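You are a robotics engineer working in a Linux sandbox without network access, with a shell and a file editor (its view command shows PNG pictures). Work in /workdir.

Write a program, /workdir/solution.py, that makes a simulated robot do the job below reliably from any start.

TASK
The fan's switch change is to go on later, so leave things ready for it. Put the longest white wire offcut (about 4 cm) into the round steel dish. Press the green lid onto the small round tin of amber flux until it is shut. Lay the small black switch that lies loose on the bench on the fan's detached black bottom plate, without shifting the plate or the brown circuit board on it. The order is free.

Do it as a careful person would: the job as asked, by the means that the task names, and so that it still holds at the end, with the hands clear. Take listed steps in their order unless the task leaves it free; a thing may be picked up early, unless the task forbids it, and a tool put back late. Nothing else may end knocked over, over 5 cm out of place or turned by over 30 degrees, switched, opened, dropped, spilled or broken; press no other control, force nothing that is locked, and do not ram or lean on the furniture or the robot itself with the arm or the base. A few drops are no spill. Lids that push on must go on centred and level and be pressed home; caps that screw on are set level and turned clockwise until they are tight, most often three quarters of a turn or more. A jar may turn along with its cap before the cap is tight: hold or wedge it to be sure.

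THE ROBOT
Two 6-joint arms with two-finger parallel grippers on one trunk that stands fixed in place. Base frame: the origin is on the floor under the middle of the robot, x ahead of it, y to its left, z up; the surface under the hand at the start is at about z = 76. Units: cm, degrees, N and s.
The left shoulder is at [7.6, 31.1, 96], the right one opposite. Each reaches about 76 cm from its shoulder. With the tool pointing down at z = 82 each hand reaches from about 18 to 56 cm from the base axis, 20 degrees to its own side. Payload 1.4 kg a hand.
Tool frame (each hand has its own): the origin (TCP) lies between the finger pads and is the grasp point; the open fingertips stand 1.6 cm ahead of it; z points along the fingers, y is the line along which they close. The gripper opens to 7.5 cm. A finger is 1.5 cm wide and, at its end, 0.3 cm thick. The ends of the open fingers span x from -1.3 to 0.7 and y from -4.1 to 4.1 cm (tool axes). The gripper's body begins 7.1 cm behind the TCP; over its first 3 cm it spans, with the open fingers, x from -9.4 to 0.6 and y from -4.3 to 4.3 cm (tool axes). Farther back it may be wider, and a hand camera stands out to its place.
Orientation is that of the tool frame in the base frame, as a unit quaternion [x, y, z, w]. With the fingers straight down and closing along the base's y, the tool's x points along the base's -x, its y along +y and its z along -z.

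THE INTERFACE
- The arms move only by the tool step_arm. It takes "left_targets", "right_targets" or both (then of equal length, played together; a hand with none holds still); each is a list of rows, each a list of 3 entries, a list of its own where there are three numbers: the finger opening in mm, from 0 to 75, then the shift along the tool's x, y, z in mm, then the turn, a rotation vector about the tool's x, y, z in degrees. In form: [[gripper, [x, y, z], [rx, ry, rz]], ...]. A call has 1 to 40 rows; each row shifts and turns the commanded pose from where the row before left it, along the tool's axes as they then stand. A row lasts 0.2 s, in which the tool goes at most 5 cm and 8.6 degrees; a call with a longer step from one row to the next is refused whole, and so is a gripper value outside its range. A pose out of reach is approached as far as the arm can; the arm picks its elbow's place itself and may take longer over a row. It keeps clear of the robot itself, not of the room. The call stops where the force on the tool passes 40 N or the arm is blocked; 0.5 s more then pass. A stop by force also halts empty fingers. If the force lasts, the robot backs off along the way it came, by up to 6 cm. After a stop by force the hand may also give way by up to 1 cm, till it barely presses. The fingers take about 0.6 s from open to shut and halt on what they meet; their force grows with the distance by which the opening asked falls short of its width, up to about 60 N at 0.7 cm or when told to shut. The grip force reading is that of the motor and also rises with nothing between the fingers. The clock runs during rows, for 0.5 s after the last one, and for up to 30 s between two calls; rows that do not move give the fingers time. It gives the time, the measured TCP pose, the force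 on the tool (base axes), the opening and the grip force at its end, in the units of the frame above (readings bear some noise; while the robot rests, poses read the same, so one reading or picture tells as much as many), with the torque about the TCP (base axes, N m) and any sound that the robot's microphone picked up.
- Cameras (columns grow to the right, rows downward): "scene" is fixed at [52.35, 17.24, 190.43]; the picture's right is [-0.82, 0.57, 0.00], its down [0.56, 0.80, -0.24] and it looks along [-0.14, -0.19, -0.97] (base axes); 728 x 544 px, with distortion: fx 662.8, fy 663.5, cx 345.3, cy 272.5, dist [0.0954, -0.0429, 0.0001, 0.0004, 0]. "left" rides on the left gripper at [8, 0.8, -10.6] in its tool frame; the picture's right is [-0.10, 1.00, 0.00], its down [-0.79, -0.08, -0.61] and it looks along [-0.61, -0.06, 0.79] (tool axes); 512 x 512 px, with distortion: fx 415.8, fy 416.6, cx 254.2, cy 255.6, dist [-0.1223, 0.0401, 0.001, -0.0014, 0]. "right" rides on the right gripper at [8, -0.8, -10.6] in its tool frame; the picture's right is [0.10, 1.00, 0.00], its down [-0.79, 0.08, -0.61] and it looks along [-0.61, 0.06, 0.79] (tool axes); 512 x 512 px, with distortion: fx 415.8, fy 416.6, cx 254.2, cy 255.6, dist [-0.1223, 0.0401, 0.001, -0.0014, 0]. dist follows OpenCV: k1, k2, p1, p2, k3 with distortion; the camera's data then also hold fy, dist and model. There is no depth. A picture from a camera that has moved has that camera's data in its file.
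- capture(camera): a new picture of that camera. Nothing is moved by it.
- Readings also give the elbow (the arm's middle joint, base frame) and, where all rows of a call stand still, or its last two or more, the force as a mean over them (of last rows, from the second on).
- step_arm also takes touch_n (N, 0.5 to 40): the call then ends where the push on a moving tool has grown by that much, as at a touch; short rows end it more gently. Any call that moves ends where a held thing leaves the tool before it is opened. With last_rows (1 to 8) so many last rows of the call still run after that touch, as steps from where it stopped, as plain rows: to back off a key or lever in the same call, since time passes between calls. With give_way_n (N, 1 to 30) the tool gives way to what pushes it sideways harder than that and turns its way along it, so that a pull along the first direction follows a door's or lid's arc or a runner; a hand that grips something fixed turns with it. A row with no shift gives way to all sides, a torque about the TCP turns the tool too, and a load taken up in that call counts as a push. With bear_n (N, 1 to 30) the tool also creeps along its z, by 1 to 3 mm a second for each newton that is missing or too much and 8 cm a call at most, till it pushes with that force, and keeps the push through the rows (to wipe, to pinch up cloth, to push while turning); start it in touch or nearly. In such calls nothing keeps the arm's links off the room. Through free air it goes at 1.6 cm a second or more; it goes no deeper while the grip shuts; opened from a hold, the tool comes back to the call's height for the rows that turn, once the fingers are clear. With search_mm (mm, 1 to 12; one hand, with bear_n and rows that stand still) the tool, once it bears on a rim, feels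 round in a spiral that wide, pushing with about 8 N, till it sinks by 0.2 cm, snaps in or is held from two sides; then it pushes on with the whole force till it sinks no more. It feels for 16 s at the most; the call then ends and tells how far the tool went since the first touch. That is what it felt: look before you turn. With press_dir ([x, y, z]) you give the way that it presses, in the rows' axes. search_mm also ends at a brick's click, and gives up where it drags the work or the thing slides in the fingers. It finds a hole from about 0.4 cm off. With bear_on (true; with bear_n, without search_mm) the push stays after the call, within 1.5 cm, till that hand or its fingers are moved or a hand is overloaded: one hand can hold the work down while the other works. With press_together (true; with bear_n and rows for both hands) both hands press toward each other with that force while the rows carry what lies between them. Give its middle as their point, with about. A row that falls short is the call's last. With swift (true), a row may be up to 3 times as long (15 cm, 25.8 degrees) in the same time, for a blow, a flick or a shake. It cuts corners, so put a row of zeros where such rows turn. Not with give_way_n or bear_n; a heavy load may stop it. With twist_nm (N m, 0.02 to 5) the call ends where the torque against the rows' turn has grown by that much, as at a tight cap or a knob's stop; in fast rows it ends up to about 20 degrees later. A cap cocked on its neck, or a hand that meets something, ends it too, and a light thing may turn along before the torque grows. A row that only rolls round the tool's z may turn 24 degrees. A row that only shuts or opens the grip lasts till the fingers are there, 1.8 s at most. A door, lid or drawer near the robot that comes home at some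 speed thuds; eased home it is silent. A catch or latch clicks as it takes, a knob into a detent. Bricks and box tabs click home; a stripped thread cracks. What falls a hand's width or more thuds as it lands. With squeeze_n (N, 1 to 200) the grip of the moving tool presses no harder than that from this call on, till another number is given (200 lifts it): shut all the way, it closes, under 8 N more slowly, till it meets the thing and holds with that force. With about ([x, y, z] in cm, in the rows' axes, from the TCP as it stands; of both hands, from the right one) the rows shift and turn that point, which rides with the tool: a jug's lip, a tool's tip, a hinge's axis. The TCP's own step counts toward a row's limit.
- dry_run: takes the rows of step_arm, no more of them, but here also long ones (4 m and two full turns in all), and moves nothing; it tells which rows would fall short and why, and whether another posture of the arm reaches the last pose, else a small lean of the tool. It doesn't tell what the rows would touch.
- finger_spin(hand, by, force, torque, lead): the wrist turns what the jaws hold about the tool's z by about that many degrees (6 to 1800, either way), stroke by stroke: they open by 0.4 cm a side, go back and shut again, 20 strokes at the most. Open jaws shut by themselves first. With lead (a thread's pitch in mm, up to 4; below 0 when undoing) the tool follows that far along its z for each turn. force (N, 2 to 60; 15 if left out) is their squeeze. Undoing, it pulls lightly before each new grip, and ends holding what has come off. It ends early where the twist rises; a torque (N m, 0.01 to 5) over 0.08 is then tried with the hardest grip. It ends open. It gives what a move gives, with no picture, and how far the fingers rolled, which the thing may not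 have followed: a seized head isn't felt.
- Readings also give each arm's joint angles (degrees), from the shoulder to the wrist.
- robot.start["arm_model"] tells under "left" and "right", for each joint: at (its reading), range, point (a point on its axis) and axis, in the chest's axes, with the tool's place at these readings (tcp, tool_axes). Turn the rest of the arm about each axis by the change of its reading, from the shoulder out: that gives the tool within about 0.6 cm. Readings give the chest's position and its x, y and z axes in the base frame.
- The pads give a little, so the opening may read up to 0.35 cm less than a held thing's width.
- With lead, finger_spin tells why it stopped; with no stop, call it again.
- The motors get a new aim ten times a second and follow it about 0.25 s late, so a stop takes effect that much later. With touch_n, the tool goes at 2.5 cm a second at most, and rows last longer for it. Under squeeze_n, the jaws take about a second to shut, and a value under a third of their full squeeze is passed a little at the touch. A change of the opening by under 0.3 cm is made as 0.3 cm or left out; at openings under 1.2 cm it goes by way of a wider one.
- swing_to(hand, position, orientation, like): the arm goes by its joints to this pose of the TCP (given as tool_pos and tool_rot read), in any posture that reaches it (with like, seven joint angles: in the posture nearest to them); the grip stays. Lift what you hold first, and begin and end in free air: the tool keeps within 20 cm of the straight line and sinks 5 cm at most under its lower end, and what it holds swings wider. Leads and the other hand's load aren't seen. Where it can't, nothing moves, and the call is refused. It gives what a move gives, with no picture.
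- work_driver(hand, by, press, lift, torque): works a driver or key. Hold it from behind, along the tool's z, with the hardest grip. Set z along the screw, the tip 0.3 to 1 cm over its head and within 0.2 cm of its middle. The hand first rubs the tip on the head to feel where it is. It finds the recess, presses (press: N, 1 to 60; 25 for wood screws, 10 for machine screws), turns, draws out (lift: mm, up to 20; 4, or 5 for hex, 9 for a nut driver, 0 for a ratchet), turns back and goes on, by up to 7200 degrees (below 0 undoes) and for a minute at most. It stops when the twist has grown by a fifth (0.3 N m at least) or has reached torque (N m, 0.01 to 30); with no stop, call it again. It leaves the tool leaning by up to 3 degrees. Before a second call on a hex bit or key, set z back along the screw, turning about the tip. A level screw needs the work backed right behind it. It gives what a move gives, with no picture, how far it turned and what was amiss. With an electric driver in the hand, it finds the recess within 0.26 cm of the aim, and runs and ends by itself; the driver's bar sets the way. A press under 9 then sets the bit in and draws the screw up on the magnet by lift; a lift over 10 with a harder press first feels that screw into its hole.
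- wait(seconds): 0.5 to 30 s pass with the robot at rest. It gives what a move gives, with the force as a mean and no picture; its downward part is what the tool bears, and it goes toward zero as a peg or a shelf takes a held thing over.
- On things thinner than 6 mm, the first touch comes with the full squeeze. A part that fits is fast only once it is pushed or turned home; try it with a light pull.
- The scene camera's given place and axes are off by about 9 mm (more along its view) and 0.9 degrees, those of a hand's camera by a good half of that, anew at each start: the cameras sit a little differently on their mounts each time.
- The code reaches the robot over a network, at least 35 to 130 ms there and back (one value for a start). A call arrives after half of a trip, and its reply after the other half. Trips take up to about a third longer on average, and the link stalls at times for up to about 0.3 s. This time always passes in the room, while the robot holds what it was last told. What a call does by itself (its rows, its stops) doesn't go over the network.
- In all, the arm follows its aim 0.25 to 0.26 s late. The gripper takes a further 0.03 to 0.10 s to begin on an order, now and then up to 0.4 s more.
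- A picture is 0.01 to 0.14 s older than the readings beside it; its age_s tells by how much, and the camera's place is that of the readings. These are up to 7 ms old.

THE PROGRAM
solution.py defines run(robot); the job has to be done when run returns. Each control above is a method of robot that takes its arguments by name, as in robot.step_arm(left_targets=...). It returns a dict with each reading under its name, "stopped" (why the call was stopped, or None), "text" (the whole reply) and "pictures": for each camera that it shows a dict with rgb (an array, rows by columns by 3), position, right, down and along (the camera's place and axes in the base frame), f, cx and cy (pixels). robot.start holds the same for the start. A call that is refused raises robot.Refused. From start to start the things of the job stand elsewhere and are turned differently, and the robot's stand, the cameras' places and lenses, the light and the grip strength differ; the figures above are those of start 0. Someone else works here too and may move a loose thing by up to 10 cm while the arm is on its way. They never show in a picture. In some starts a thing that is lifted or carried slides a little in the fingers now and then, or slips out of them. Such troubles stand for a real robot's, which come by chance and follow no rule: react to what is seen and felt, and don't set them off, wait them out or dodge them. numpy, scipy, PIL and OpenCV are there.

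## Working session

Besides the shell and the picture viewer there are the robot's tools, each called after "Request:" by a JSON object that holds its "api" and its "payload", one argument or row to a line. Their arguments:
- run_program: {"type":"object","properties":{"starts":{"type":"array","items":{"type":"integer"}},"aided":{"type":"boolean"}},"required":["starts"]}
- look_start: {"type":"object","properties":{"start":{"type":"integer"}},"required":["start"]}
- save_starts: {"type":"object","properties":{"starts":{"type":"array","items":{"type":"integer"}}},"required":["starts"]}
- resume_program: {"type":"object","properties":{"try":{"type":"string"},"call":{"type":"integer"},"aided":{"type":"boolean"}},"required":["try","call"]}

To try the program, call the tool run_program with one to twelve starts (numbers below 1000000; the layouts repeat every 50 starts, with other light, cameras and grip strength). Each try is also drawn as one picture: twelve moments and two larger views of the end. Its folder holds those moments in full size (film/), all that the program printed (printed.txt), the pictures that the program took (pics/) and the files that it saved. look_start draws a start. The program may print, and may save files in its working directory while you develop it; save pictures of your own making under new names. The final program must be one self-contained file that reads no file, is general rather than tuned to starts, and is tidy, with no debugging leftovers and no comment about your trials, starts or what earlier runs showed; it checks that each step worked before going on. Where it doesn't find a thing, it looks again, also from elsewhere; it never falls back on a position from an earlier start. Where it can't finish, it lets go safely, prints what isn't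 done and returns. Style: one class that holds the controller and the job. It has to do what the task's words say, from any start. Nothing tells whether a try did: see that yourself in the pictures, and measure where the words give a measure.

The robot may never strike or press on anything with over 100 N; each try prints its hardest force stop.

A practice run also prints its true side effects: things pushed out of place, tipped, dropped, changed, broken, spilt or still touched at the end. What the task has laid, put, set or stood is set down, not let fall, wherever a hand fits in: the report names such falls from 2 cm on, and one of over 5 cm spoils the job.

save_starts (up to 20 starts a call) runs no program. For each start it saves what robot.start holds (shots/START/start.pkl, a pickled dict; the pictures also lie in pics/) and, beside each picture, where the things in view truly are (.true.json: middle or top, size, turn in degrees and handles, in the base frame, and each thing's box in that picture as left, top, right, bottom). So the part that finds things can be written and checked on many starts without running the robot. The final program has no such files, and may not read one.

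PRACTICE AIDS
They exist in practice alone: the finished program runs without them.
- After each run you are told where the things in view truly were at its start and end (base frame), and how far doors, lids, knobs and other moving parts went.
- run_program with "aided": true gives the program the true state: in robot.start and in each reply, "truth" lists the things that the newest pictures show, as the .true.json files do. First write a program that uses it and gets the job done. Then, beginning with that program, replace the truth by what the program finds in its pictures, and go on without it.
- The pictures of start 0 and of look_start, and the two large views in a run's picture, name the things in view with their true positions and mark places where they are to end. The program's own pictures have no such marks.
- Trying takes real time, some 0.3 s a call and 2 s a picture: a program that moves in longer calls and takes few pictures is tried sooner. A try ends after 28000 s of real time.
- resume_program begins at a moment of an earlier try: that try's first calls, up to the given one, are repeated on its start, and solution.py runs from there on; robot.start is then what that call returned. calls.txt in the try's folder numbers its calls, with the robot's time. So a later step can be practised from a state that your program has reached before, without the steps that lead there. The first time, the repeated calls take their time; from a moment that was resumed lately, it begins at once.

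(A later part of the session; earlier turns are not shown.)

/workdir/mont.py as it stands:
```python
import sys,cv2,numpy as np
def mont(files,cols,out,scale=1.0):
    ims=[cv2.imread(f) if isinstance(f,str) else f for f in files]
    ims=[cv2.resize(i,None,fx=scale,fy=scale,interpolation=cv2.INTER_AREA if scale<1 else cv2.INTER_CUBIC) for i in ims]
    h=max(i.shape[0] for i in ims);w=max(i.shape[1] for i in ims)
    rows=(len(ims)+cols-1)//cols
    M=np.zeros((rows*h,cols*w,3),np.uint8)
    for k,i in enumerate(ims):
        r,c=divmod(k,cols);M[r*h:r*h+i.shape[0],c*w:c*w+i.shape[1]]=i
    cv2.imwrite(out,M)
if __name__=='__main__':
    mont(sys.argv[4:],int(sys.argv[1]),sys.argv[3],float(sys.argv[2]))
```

```bash
cd /workdir && cut -c1-230 runs/008_start2/trace.txt
```

```text
   3.2 #1 park left -> None tip [24.81 47.8  98.41] lag [-0.19 -0.2   0.01] w 7.51 g 0 F [-1.2, -4.1, -2.0]
   6.6 #2 park right -> None tip [ 24.94 -47.88  98.36] lag [-0.06  0.12 -0.04] w 7.51 g 0 F [-1.9, 3.9, -4.0]
   6.6 #3 survey -> None plate [ 59.9 -10.1  76. ] y21 s0.89; dish [54.6 23.2 76. ] y0 s0.83; tin [28.6  9.4 76. ] y0 s0.97; lid [27.4 -4.4 76. ] y0 s0.42; wire [34.57 16.68 76.  ] y-152 s0.61; switch [ 31.   -14.05  76.  ] y0 s0.
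   6.6 #3 choose left wire [34.57 16.68 85.  ] .. .. -> <-25,-0,0> tip [24.81 47.82 98.42] lag [-0.19 -0.18  0.02] w 7.51 g 0 F [-1.9, -1.7, -1.9]
  12.2 #6 sight left wire 6.00 -> [35.65 15.03 76.  ] y-152 s0.69 tip [34.77 16.64 85.42] lag [ 0.2  -0.04  0.42] w 7.51 g 0 F [0.1, 0.5, 2.2] TRUE [35.2, 15.5, 76.2] y28.0 t0
  12.2 #6 choose left wire [35.65 15.03 76.  ] .. .. -> <28,8,0> tip [34.77 16.64 85.42] lag [ 0.2  -0.04  0.42] w 7.51 g 0 F [0.1, 0.5, 2.2]
  15.4 #8 sight left wire 2.50 -> [35.77 15.2  76.  ] y-151 s0.77 tip [35.66 15.11 83.82] lag [ 0.02  0.07 -0.18] w 1.97 g 0 F [1.7, -1.0, -0.1] TRUE [35.2, 15.5, 76.2] y28.0 t0
  16.7 #10 sight left wire 2.50 -> [35.58 15.2  76.  ] y-151 s0.79 tip [35.97 15.   79.79] lag [ 0.2  -0.2   0.39] w 1.97 g 0 F [0.0, -1.8, 2.6] TRUE [35.2, 15.5, 76.2] y28.0 t0
  17.9 #12 sight left wire 2.50 -> [35.51 15.18 76.  ] y-151 s0.81 tip [35.71 15.08 77.71] lag [ 0.13 -0.13  0.41] w 1.97 g 0 F [-0.7, -0.3, 2.2] TRUE [35.2, 15.5, 76.2] y28.0 t0
  25.4 #21 lower left [35.51 15.18 76.  ] 1.50 -> True tip [35.5  15.21 76.11] lag [ 0.22 -0.15  1.06] w 1.97 g 0 F [-0.9, -0.4, 6.7]
  25.4 #22 sight left wire 2.50 -0.02 -> [35.41 15.16 76.  ] y-152 s0.77 tip [35.5  15.21 76.11] lag [ 0.22 -0.15  1.06] w 1.97 g 0 F [-0.9, -0.4, 6.7] TRUE [35.2, 15.5, 76.2] y28.0 t0
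  27.4 #24 grip left 1.40 -> None tip [35.52 15.18 76.15] lag [ 0.24 -0.19  0.5 ] w 1.36 g 0 F [-0.5, -0.5, 1.5]
  29.2 #25 grip left 0.00 15.00 -> None tip [35.54 15.16 76.15] lag [ 0.27 -0.2   0.5 ] w 0.32 g 18 F [-1.1, 0.3, 1.7]
  30.4 #26 grasp left wire <28,8,0> -> None tip [34.94 15.49 78.15] lag [-0.33  0.12 -0.5 ] w 0.32 g 18 F [2.7, -2.7, -3.4]
  30.4 #26 choose left dish [57.15 21.3  76.  ] .. .. -> <-10,16,0> tip [34.94 15.49 78.15] lag [-0.33  0.12 -0.5 ] w 0.32 g 18 F [2.7, -2.7, -3.4]
  34.7 #29 carry left [52.72 22.05 82.5 ] <-10,16,0> -> None tip [52.83 21.96 82.85] lag [ 0.11 -0.09  0.35] w 0.32 g 18 F [-5.2, 0.1, 0.2]
  34.7 #30 sight left dish 5.00 -> [55.47 21.75 76.  ] y0 s0.64 tip [52.83 21.96 82.85] lag [ 0.11 -0.09  0.35] w 0.32 g 18 F [-5.2, 0.1, 0.2] TRUE [55.0, 22.0, 78.1] y-90.0 t0
  42.8 #39 XX lower Setback('the hand met something on its way down')
  47.8 #42 carry left [35.5  15.22 79.16] <28,8,-0> -> None tip [35.76 15.22 79.65] lag [0.26 0.   0.49] w 0.32 g 18 F [0.1, 0.7, 2.3]
  58.0 #54 lower left [35.5  15.22 76.16] 1.50 -> True tip [35.46 15.18 76.21] lag [ 0.23 -0.09  1.15] w 0.32 g 18 F [-1.5, 1.8, 6.9]
  60.5 #56 grip left 1.72 200.00 -> None tip [35.5  15.23 76.29] lag [ 0.27 -0.04  0.73] w 1.74 g 0 F [-0.7, 0.0, 0.4]
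  61.9 #57 release left -> None tip [34.99 15.47 78.61] lag [-0.24  0.2  -0.44] w 1.74 g 0 F [0.3, 0.4, -2.3]
  66.3 #59 park left -> None tip [25.04 47.85 98.46] lag [ 0.04 -0.15  0.06] w 7.48 g 0 F [-2.6, -3.8, -3.5]
  66.3 #59 park right -> None tip [ 24.99 -48.01  98.44] lag [-0.01 -0.01  0.04] w 7.51 g 0 F [-1.3, 1.1, -1.0]
  66.3 #60 survey -> None plate [ 59.9 -10.1  76. ] y21 s0.89; dish [54.6 23.2 76. ] y0 s0.83; tin [28.6  9.4 76. ] y0 s0.97; lid [27.4 -4.4 76. ] y0 s0.42; wire [34.55 16.75 76.  ] y-153 s0.63; switch [ 31.   -14.05  76.  ] y0 s0
  66.3 #60 choose left dish [56.09 22.99 76.  ] .. .. -> <-8,16,0> tip [25.04 47.85 98.46] lag [ 0.04 -0.15  0.06] w 7.48 g 0 F [-2.6, -3.8, -3.5]
  72.3 #63 sight left dish 6.00 -> [55.4 21.8 76. ] y0 s0.66 tip [52.73 23.17 83.84] lag [ 0.13 -0.03  0.84] w 7.48 g 0 F [-3.4, 1.3, 1.3] TRUE [55.0, 22.0, 78.1] y-90.0 t0
  73.7 #65 seen_at_goal left wire -> True tip [56.53 21.68 81.17] lag [0.14 0.02 0.67] w 7.48 g 0 F [-10.3, 2.4, -0.4]
  73.7 #65 stow_wire -> None 
  78.9 #67 park left -> None tip [24.99 47.77 97.94] lag [-0.01 -0.23 -0.46] w 7.48 g 0 F [-2.2, -3.6, -4.1]
  78.9 #67 park right -> None tip [ 25.   -48.02  98.44] lag [-0.   -0.02  0.04] w 7.51 g 0 F [-1.0, 0.7, -0.3]
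  78.9 #68 survey -> None plate [ 59.9 -10.1  76. ] y21 s0.89; dish [54.6 23.2 76. ] y0 s0.83; tin [28.6  9.4 76. ] y0 s0.97; lid [27.4 -4.4 76. ] y0 s0.42; wire [34.56 16.75 76.  ] y-153 s0.63; switch [ 31.   -14.05  76.  ] y0 s0
  78.9 #68 choose right switch [ 31.   -14.05  85.  ] .. .. -> <33,0,0> tip [ 25.   -48.02  98.44] lag [-0.   -0.02  0.04] w 7.51 g 0 F [-1.0, 0.7, -0.3]
  84.5 #71 sight right switch 6.00 -> [ 30.98 -14.33  76.  ] y-25 s0.69 tip [ 31.11 -13.91  85.32] lag [0.11 0.14 0.32] w 7.51 g 0 F [2.1, -0.1, 2.1] TRUE [31.0, -14.7, 76.7] y-24.0 t16
  84.5 #71 choose right switch [ 30.98 -14.33  76.  ] .. .. -> <-25,8,-0> tip [ 31.11 -13.91  85.32] lag [0.11 0.14 0.32] w 7.51 g 0 F [2.1, -0.1, 2.1]
  88.5 #73 sight right switch 2.50 -> [ 31.27 -14.62  76.  ] y-25 s0.69 tip [ 30.84 -14.31  83.82] lag [-0.14  0.02 -0.18] w 3.16 g 0 F [4.3, 2.1, -0.5] TRUE [31.0, -14.7, 76.7] y-24.0 t16
  90.4 #75 XX sight Setback("the switch isn't where it was")
  90.4 #75 park left -> None tip [25.05 47.84 98.04] lag [ 0.05 -0.16 -0.36] w 7.48 g 0 F [0.6, 0.1, -1.6]
  95.2 #77 park right -> None tip [ 24.93 -47.93  98.33] lag [-0.07  0.07 -0.07] w 7.51 g 0 F [-3.1, 3.9, -2.4]
  95.2 #78 survey -> None plate [ 59.9 -10.1  76. ] y21 s0.89; dish [54.6 23.2 76. ] y0 s0.83; tin [28.6  9.4 76. ] y0 s0.97; lid [27.4 -4.4 76. ] y0 s0.42; wire [34.55 16.75 76.  ] y-153 s0.63; switch [ 37.6  -14.95  76.  ] y0 s0
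  95.2 #78 choose right switch [ 37.6  -14.95  85.  ] .. .. -> <26,0,0> tip [ 24.93 -47.93  98.33] lag [-0.07  0.07 -0.07] w 7.51 g 0 F [-3.1, 3.9, -2.4]
 101.1 #81 sight right switch 6.00 -> [ 38.43 -15.08  76.  ] y-105 s0.63 tip [ 37.86 -14.87  85.53] lag [0.26 0.08 0.53] w 7.51 g 0 F [2.9, 0.5, 1.7] TRUE [38.3, -15.4, 76.7] y-104.0 t16
 101.1 #81 choose right switch [ 38.43 -15.08  76.  ] .. .. -> <75,15,0> tip [ 37.86 -14.87  85.53] lag [0.26 0.08 0.53] w 7.51 g 0 F [2.9, 0.5, 1.7]
 105.1 #83 sight right switch 2.50 -> [ 38.3  -15.09  76.  ] y-105 s0.67 tip [ 38.42 -15.07  83.79] lag [-0.01  0.01 -0.21] w 3.22 g 0 F [3.1, 2.4, -0.7] TRUE [38.3, -15.4, 76.7] y-104.0 t16
 106.9 #85 sight right switch 2.50 -> [ 38.31 -15.11  76.  ] y-105 s0.64 tip [ 38.49 -15.16  81.08] lag [ 0.19 -0.07  0.58] w 3.22 g 0 F [-0.3, -0.3, 1.9] TRUE [38.3, -15.4, 76.7] y-104.0 t16
 108.7 #87 sight right switch 2.50 -> [ 38.29 -15.13  76.  ] y-105 s0.59 tip [ 38.46 -15.13  78.99] lag [ 0.15 -0.02  0.59] w 3.22 g 0 F [1.3, 0.4, 1.6] TRUE [38.3, -15.4, 76.7] y-104.0 t16
 120.9 #101 lower right [ 38.29 -15.13  76.  ] 1.50 -> True tip [ 38.29 -15.14  76.13] lag [0.29 0.   1.23] w 3.22 g 0 F [-1.5, -1.3, 7.3]
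 120.9 #102 sight right switch 2.50 -0.10 -> [ 38.27 -15.01  76.  ] y70 s0.42 tip [ 38.29 -15.14  76.13] lag [0.29 0.   1.23] w 3.22 g 0 F [-1.5, -1.3, 7.3] TRUE [38.3, -15.4, 76.7] y-104.0 t16
 123.5 #104 grip right 2.20 -> None tip [ 38.08 -15.15  76.17] lag [ 0.07 -0.01  0.67] w 2.23 g 0 F [-2.1, -0.4, 2.8]
 125.5 #105 grip right 0.00 15.00 -> None tip [ 37.9  -15.09  76.13] lag [-0.11  0.05  0.63] w 1.33 g 13 F [-2.6, -0.1, 3.0]
 126.7 #106 grasp right switch <75,15,0> -> None tip [ 37.75 -15.12  78.07] lag [-0.25  0.02 -0.43] w 1.33 g 14 F [-0.7, -1.0, -1.8]
 126.7 #106 choose right plate [57.37 -6.49 79.7 ] .. .. -> <25,28,0> tip [ 37.75 -15.12  78.07] lag [-0.25  0.02 -0.43] w 1.33 g 14 F [-0.7, -1.0, -1.8]
 131.4 #109 carry right [53.28 -8.36 83.3 ] <25,28,0> -> None tip [53.35 -8.51 83.78] lag [ 0.07 -0.15  0.48] w 1.33 g 13 F [-3.8, -1.7, -0.3]
 131.4 #110 sight right plate 5.00 -> [ 60.53 -10.83  76.  ] y21 s0.56 tip [53.35 -8.51 83.78] lag [ 0.07 -0.15  0.48] w 1.33 g 13 F [-3.8, -1.7, -0.3] TRUE [60.4, -11.4, 78.7] y-68.0 t0
 141.3 #120 lower right [55.81 -7.71 79.7 ] 1.50 -> True tip [56.08 -7.56 80.53] lag [0.55 0.5  1.43] w 1.33 g 14 F [1.6, 1.6, 4.4]
 143.5 #122 grip right 2.73 200.00 -> None tip [56.12 -7.59 80.57] lag [0.59 0.47 0.97] w 2.73 g 0 F [-2.0, -0.4, 0.5]
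 144.9 #123 release right -> None tip [55.22 -8.03 82.12] lag [-0.3   0.02 -0.98] w 2.73 g 0 F [0.0, 0.6, -2.5]
 145.8 #125 seen_at_goal right switch -> True tip [56.97 -7.21 85.26] lag [0.25 0.09 1.06] w 2.73 g 0 F [-7.3, -2.9, 0.5]
 145.8 #125 lay_switch -> None 
 145.8 #125 park left -> None tip [25.08 47.91 98.2 ] lag [ 0.08 -0.09 -0.2 ] w 7.48 g 0 F [1.5, 0.4, 0.0]
 151.5 #127 park right -> None tip [ 25.   -47.72  98.35] lag [-0.    0.28 -0.05] w 7.51 g 0 F [-1.2, 1.3, -1.7]
 151.5 #128 survey -> None plate [ 59.9 -10.1  76. ] y21 s0.89; dish [54.6 23.2 76. ] y0 s0.83; tin [28.6  9.4 76. ] y0 s0.97; lid [27.4 -4.4 76. ] y0 s0.42; wire [34.55 16.75 76.  ] y-153 s0.63; switch [ 19.75 -18.25  76.  ] y0 s
 151.5 #128 choose left lid [27.4 -4.4 85. ] .. .. -> <-58,10,0> tip [25.06 47.91 98.21] lag [ 0.06 -0.09 -0.19] w 7.48 g 0 F [0.7, -0.5, 0.0]
 158.4 #131 sight left lid 6.00 -> [28.   -6.76 76.24] y0 s1.00 t[-1.59 -1.67] tip [27.67 -4.39 85.53] lag [0.27 0.01 0.53] w 7.48 g 0 F [0.8, -0.9, 2.1] TRUE [27.9, -5.2, 76.4] y-35.0 t0
 158.4 #131 choose left lid [28.   -6.76 76.24] .. .. -> <-59,-0,0> tip [27.67 -4.39 85.53] lag [0.27 0.01 0.53] w 7.48 g 0 F [0.8, -0.9, 2.1]
 159.8 #133 sight left lid 2.50 -> [27.84 -6.48 76.18] y0 s1.00 t[-0.03 -0.51] tip [28.15 -6.54 84.65] lag [0.15 0.22 0.41] w 7.48 g 0 F [-4.6, 9.3, -1.1] TRUE [27.9, -5.2, 76.4] y-35.0 t0
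 161.2 #135 sight left lid 2.50 -> [27.74 -6.57 76.22] y0 s1.00 t[-1.04 -0.84] tip [28.01 -6.54 80.71] lag [ 0.17 -0.05  0.73] w 7.48 g 0 F [2.3, -2.5, 1.7] TRUE [27.9, -5.2, 76.4] y-35.0 t0
 162.4 #137 sight left lid 2.50 -> [27.62 -6.53 76.14] y0 s1.00 t[-1.94 -1.5 ] tip [27.84 -6.37 78.46] lag [0.1  0.2  0.54] w 7.48 g 0 F [0.3, -0.6, 1.1] TRUE [27.9, -5.2, 76.4] y-35.0 t0
 171.7 #148 lower left [27.62 -6.53 76.14] 1.50 -> True tip [27.62 -6.6  76.36] lag [ 0.31 -0.03  1.19] w 7.48 g 0 F [-0.3, 2.3, 4.4]
 171.7 #149 sight left lid 2.50 0.32 -> [27.51 -6.46 75.84] y0 s1.00 t[-1.7  -0.86] tip [27.62 -6.6  76.36] lag [ 0.31 -0.03  1.19] w 7.48 g 0 F [-0.3, 2.3, 4.4] TRUE [27.9, -5.2, 76.4] y-35.0 t0
 174.0 #151 grip left 6.80 -> None tip [27.59 -6.6  76.4 ] lag [ 0.28 -0.03  0.63] w 6.79 g 0 F [-0.8, 3.6, 2.3]
 176.0 #152 grip left 0.00 15.00 -> None tip [27.6  -6.62 76.4 ] lag [ 0.29 -0.05  0.63] w 5.80 g 12 F [1.5, -2.7, 2.9]
 177.2 #153 grasp left lid <-59,-0,0> -> None tip [27.32 -6.06 77.91] lag [ 0.01  0.51 -0.86] w 5.80 g 12 F [0.4, 1.9, -2.7]
 180.9 #156 carry left [30.27  5.99 82.3 ] <-44,1,0> -> None tip [30.29  5.93 81.95] lag [ 0.02 -0.06 -0.35] w 5.80 g 12 F [2.2, -3.5, -0.6]
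 180.9 #157 sight left tin 5.00 -> [29.25  7.69 76.  ] y0 s0.61 t[-0.75 -1.83] tip [30.29  5.93 81.95] lag [ 0.02 -0.06 -0.35] w 5.80 g 12 F [2.2, -3.5, -0.6] TRUE [29.1, 8.5, 76.9] y-80.0 t0
 182.1 #158 settle left [29.38  7.58 81.66] -> None tip [29.37  7.46 81.85] lag [-0.07 -0.02 -0.24] w 5.80 g 12 F [2.2, -3.6, 0.2]
 182.1 #159 lid_in_hand left view -> [29.27  7.53 81.54 -0.   -0.02] tip [29.37  7.46 81.85] lag [-0.07 -0.02 -0.24] w 5.80 g 12 F [2.2, -3.6, 0.2] TRUE lid-tin [ 0.1 -0.2  5.2] t1
 183.9 #161 settle left [29.27  7.7  80.86] -> None tip [29.3   7.72 81.1 ] lag [ 0.03  0.03 -0.03] w 5.80 g 12 F [1.5, -2.0, -0.6]
 183.9 #162 lid_in_hand left view -> [29.19  7.8  80.79 -0.01 -0.02] tip [29.3   7.72 81.1 ] lag [ 0.03  0.03 -0.03] w 5.80 g 12 F [1.5, -2.0, -0.6] TRUE lid-tin [0.  0.1 4.4] t1
 186.6 #165 settle left [29.21  7.7  79.92] -> None tip [29.25  7.63 80.02] lag [ 0.32 -0.08  0.43] w 5.80 g 12 F [0.8, 0.6, 1.2]
 186.6 #166 lid_in_hand left view -> [29.14  7.71 79.73 -0.02 -0.04] tip [29.25  7.63 80.02] lag [ 0.32 -0.08  0.43] w 5.80 g 12 F [0.8, 0.6, 1.2] TRUE lid-tin [0.  0.1 3.4] t0
 196.0 #177 lower left [29.12  7.66 77.79] 1.00 -> True tip [29.08  7.63 77.89] lag [ 0.31 -0.08  1.05] w 5.80 g 12 F [0.8, 0.9, 5.5] TRUE lid-tin [-0.1  0.2  1.3] t0
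 198.0 #179 grip left 7.20 200.00 -> None tip [29.11  7.6  77.88] lag [ 0.34 -0.11  0.54] w 7.19 g 0 F [0.6, 0.5, 2.9]
 199.5 #180 release left -> None tip [28.67  8.08 80.3 ] lag [-0.1   0.37 -0.54] w 7.19 g 0 F [-2.1, 3.2, -1.2] TRUE lid-tin [-0.1  0.2  1.1] t10
 199.5 #180 seat_lid left -> None tip [28.67  8.08 80.3 ] lag [-0.1   0.37 -0.54] w 7.19 g 0 F [-2.1, 3.2, -1.2]
 199.5 #181 sight left lid 2.50 -> [29.02  7.78 77.63] y0 s1.00 t[-8.64 -4.4 ] tip [28.67  8.08 80.3 ] lag [-0.1   0.37 -0.54] w 7.19 g 0 F [-2.1, 3.2, -1.2] TRUE [29.0, 8.7, 78.0] y-21.0 t10
 203.9 #182 grip left 0.00 30.00 -> None tip [28.73  8.01 80.51] lag [-0.03  0.3  -0.33] w 0.00 g 0 F [0.1, -0.4, -0.6]
 211.3 #191 lower left [29.23  7.57 78.44] 1.50 -> True tip [29.46  7.33 78.67] lag [ 0.36 -0.21  1.03] w 0.00 g 0 F [0.3, 0.4, 5.5] TRUE lid-tin [-0.1  0.2  1.1] t8
 214.6 #195    !! ['heard: snap']
 217.2 #197 press_lid left -> True tip [29.    7.79 80.64] lag [-0.1   0.25 -0.5 ] w 0.00 g 0 F [-0.4, 1.3, -2.4] TRUE lid-tin [0.  0.  0.7] t0
 217.2 #197 shut_tin -> None 
 221.9 #199 park left -> None tip [25.07 47.75 98.45] lag [ 0.07 -0.25  0.05] w 7.51 g 0 F [-3.9, -4.1, -4.1]
 221.9 #199 park right -> None tip [ 25.04 -47.88  98.41] lag [0.04 0.12 0.01] w 7.51 g 0 F [-0.5, 0.6, -0.7]
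```

```bash
cd /workdir
cat > lg.py <<'E'
import pickle,sys,numpy as np
from scipy.spatial.transform import Rotation
np.set_printoptions(precision=2,suppress=True,linewidth=200)
L=pickle.load(open(f'runs/{sys.argv[1]}/log.pkl','rb'))
for i in range(int(sys.argv[2]),int(sys.argv[3])+1):
    n,k,r=L[i]
    if n!='step_arm':print(i,n,k);continue
    h=[x for x in k if 'targets' in x][0].split('_')[0];R=Rotation.from_quat(r[h+'_tool_rot']).as_matrix()
    T=[(t['name'][:10],t['centre'],t['tilt']) for t in r.get('truth',[]) if len(sys.argv)>4 and t['name'].endswith(sys.argv[4])]
    print(i,h[0],'d',R@np.sum([x[1] for x in k[h+'_targets']],0)/10,'tip',r[h+'_tool_pos']+1.6*R[:,2],'F',r[h+'_wrist_force'],'w',r[h+'_gripper_width'],r['stopped'] or '',r.get('heard') or '',*T)
E
python3 lg.py 008_start2 31 39 offcut; python3 lg.py 008_start2 191 196 lid; rm -f v/*.png; cd runs/008_start2/pics; ls | grep png | tr '\n' ' '; cd /workdir; python3 - <<'E'
from mont import *
import pickle
L=pickle.load(open('runs/008_start2/log.pkl','rb'))
mont([list(L[i][2]['pictures'].values())[0]['rgb'][:330,60:450,::-1].copy() for i in (22,30,65,102,110,125,166,181)],4,'v/a.png')
E
```

```text
31 l d [ 1.78 -0.13 -0.98] tip [54.47 21.76 81.84] F [-9.2, 1.2, -0.7] w 0.32   ('white wire', [54.0, 21.9, 81.8], 8)
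32 l d [ 0.03  0.01 -2.5 ] tip [54.73 21.81 79.74] F [-4.0, 0.2, 2.1] w 0.32   ('white wire', [54.3, 22.0, 79.7], 8)
33 l d [ 0.02  0.   -1.4 ] tip [54.78 21.79 78.35] F [1.1, -0.1, 2.2] w 0.32   ('white wire', [54.4, 22.0, 78.3], 8)
34 l d [-0.2   0.09 -0.25] tip [54.57 21.9  77.91] F [3.1, -0.5, 2.8] w 0.32   ('white wire', [54.1, 22.1, 77.9], 8)
35 l d [-0.05  0.01 -0.25] tip [54.58 21.89 77.91] F [4.6, -0.8, 3.6] w 0.32   ('white wire', [54.1, 22.1, 77.9], 8)
36 l d [-0.06  0.02 -0.25] tip [54.58 21.89 77.88] F [5.8, -0.9, 4.2] w 0.32   ('white wire', [54.1, 22.1, 77.8], 7)
37 l d [-0.06  0.02 -0.25] tip [54.59 21.89 77.84] F [4.7, -1.4, 5.6] w 0.32   ('white wire', [54.1, 22.1, 77.8], 7)
38 l d [-0.07  0.02 -0.25] tip [54.6  21.88 77.75] F [5.9, -2.1, 5.3] w 0.32   ('white wire', [54.1, 22.1, 77.8], 5)
39 l d [-0.07  0.03 -0.25] tip [54.61 21.89 77.7 ] F [3.8, -1.2, 5.7] w 0.32   ('white wire', [54.1, 22.1, 77.7], 4)
191 l d [ 0.   -0.   -0.25] tip [29.46  7.33 78.67] F [0.3, 0.4, 5.5] w 0.0   ('flux tin l', [29.0, 8.7, 78.0], 8)
192 l d [ 0.01 -0.   -0.5 ] tip [29.48  7.31 78.64] F [-0.4, 0.9, 7.5] w 0.0   ('flux tin l', [29.0, 8.7, 78.0], 8)
193 l d [-0.01  0.01 -0.5 ] tip [29.51  7.28 78.6 ] F [-0.1, -0.1, 10.8] w 0.0   ('flux tin l', [29.1, 8.6, 78.0], 8)
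194 l d [-0.03  0.03 -0.5 ] tip [29.62  7.18 78.37] F [-0.3, 0.1, 5.9] w 0.0   ('flux tin l', [29.1, 8.5, 77.9], 1)
195 l d [-0.1  0.1 -0.5] tip [29.65  7.14 78.06] F [1.3, -2.1, 14.3] w 0.0  snap ('flux tin l', [29.1, 8.5, 77.6], 0)
196 l d [ 0.13 -0.14  2.  ] tip [29.61  7.19 78.17] F [1.1, -0.8, 1.5] w 0.0   ('flux tin l', [29.1, 8.5, 77.6], 0)
000_left.png 000_right.png 000_scene.png 004_scene.png 008_left.png 010_left.png 012_left.png 015_left.png 026_left.png 036_left.png 071_scene.png 075_left.png 077_left.png 081_scene.png 085_right.png 087_right.png 090_right.png 093_scene.png 097_right.png 099_right.png 102_right.png 104_right.png 121_right.png 130_right.png 147_right.png 151_scene.png 154_left.png 157_left.png 159_left.png 161_left.png 174_left.png 183_left.png 185_left.png 188_left.png 192_left.png 209_left.png 
```

View /workdir/v/a.png

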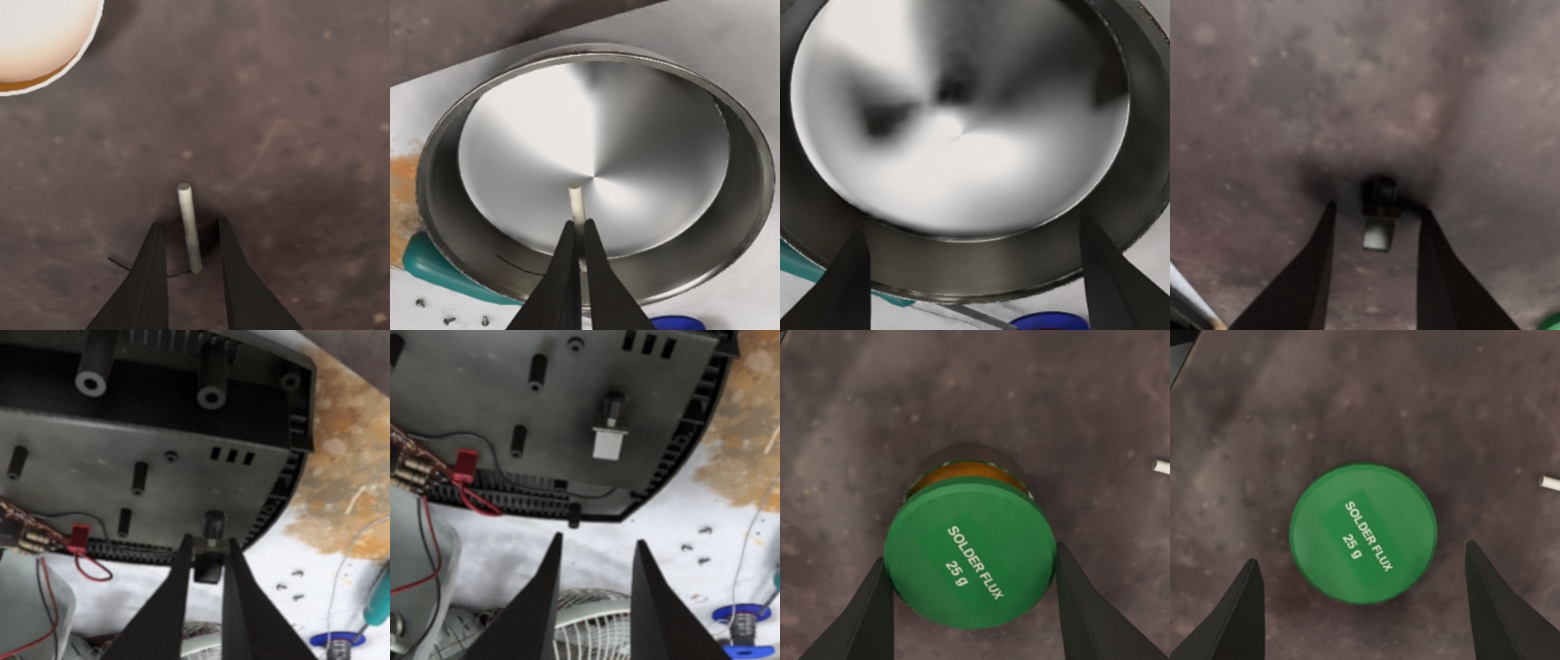

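```bash
cd /workdir && ls && cat build.sh && wc -l src/*.py && cat src/head.py src/const.py
```

```text
an1.py
base.py
build.sh
dev.py
e1.py
e2.py
e3.py
fing.py
kin.py
lg.py
mont.py
ortho.py
pics
runs
shots
solution.py
src
start0
t1.py
t10.py
t11.py
t12.py
t2.py
t3.py
t4.py
t5.py
t6.py
t7.py
t8.py
t9.py
tab.py
v
vo.py
#!/bin/bash
cd /workdir; cat src/{head,const,geo,vis1,vis2,vis3,arm,job}.py > solution.py
[ "$1" = dev ] && cat src/devtail.py >> solution.py
[ -n "$2" ] && cat $2 >> solution.py
python3 -c "import solution"
   41 src/arm.py
   52 src/const.py
   54 src/devtail.py
  133 src/geo.py
    5 src/head.py
  552 src/job.py
   72 src/vis1.py
  187 src/vis2.py
   46 src/vis3.py
 1142 total
from types import SimpleNamespace

import cv2
import numpy as np
from scipy.spatial.transform import Rotation

BENCH_Z = 76.0
UP = np.array([0.0, 0.0, 1.0])

# The outline of one finger as a hand camera sees it (tool axes, y from the finger's inner face).
FINGER = np.array([[-3.6, 0.06, -2.1], [-0.66, -0.04, 1.45], [0.5, 0.0, 1.6],
                   [0.62, 0.21, 1.59], [0.72, 0.65, -1.25], [0.85, 1.7, -4.0]])
TIP = np.array([0.0, 0.0, 1.6])
MIRROR = np.array([1.0, -1.0, 1.0])

# The lid's profile (radius, height over its lower edge), and the tin's rim.
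LID_PROFILE = np.array([[2.9, 0.0], [2.9, 0.6], [2.74, 0.8]])
RIM_RADIUS, RIM_HEIGHT = 2.65, 1.8

WIRE_LENGTH = 3.7
DISH_RADIUS, DISH_HEIGHT = 7.4, 4.1

# The bottom plate in its own axes (z over the bench): its outline where the fan and the board leave
# it free, a line along the board, a line across the raised housing, and the housing's clear patch.
PLATE_OUTLINE = np.array([[9.8, -3.0, 1.2], [9.9, 0.0, 1.2], [9.65, 4.0, 1.2], [9.05, 8.1, 1.2], [4.5, 9.55, 1.2],
                          [0.0, 10.15, 1.2], [-4.5, 9.6, 1.2], [-9.1, 8.15, 1.2], [-9.85, 4.0, 1.2],
                          [-10.15, 0.0, 1.2], [-9.7, -4.0, 1.2], [-8.7, -7.0, 1.2]])
BOARD_LINE = np.array([[2.0, -4.2, 4.2], [-4.0, -9.0, 4.2]])
HOUSING_LINE = np.array([[-3.5, -3.0, 3.7], [-3.5, 6.0, 3.7]])
CLEAR_PATCH = np.array([-3.3, 4.6, 3.7])

# The switch in its own axes (x toward the button): body, bright top, flange and button. It rests on its button.
SWITCH_PARTS = [np.array([[x, y, z] for x in (-0.68, 0.7) for y in (-0.49, 0.49) for z in (-0.35, 0.44)]),
                np.array([[x, y, 0.42] for x in (-0.48, 0.7) for y in (-0.5, 0.5)]),
                np.array([[x, y, 0.6] for x in (0.73, 0.83) for y in (-0.7, 0.7)]),
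                np.array([[x, 0.38 * np.cos(a), 0.38 * np.sin(a)] for x in (1.4, 2.1) for a in np.arange(8) * np.pi / 4])]
SWITCH_DIP, SWITCH_MIDDLE = 16.0, 0.7

# The hand's bulk (tool axes): the corners of a finger at several levels, and of the camera's underside.
FINGER_BULK = np.array([[x, y, z] for z, back, thick in ((1.6, -0.7, 0.3), (0.2, -1.9, 0.5), (-1.3, -3.1, 0.7),
                                                         (-2.7, -4.3, 1.2), (-4.0, -5.6, 1.7), (-7.1, -9.4, 3.0))
                        for x in (back, back / 2, 0.8) for y in (0.0, thick)])
CAMERA_BULK = np.array([[x, y, -8.8] for x in (5.5, 10.3) for y in (-3.0, 0.0, 3.0)])
ROBOT_FRONT = 15.5
HOUSING_EDGE = np.array([[1.35, 7.6, 3.7], [-7.4, 7.6, 3.7], [-7.4, -7.0, 3.7]])
VENTS = (6.1, 5.4, 4.72, -4.58, -5.25, -5.95)
VENT = np.array([[-6.4, -0.16, 3.7], [-6.4, 0.16, 3.7], [-7.15, 0.16, 3.7], [-7.15, -0.16, 3.7], [-6.4, -0.16, 3.7]])
WIRE_PARTS = [np.array([[x, y, 0.0] for x in (-1.85, 1.85) for y in (-0.22, 0.22)])]

SIDES = {"left": 1.0, "right": -1.0}
GOALS = {"wire": "dish", "switch": "plate"}
WORK_AREA = (np.array([39.0, 0.0]), np.array([20.0, 40.0]))
FAR_AREA = (np.array([50.0, 0.0]), np.array([22.0, 36.0]))
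PARK = np.array([25.0, 48.0, 98.4])
TRAVEL_HEIGHT = 13.0
PRESS_FORCE = 30.0
TRIES = 7
```

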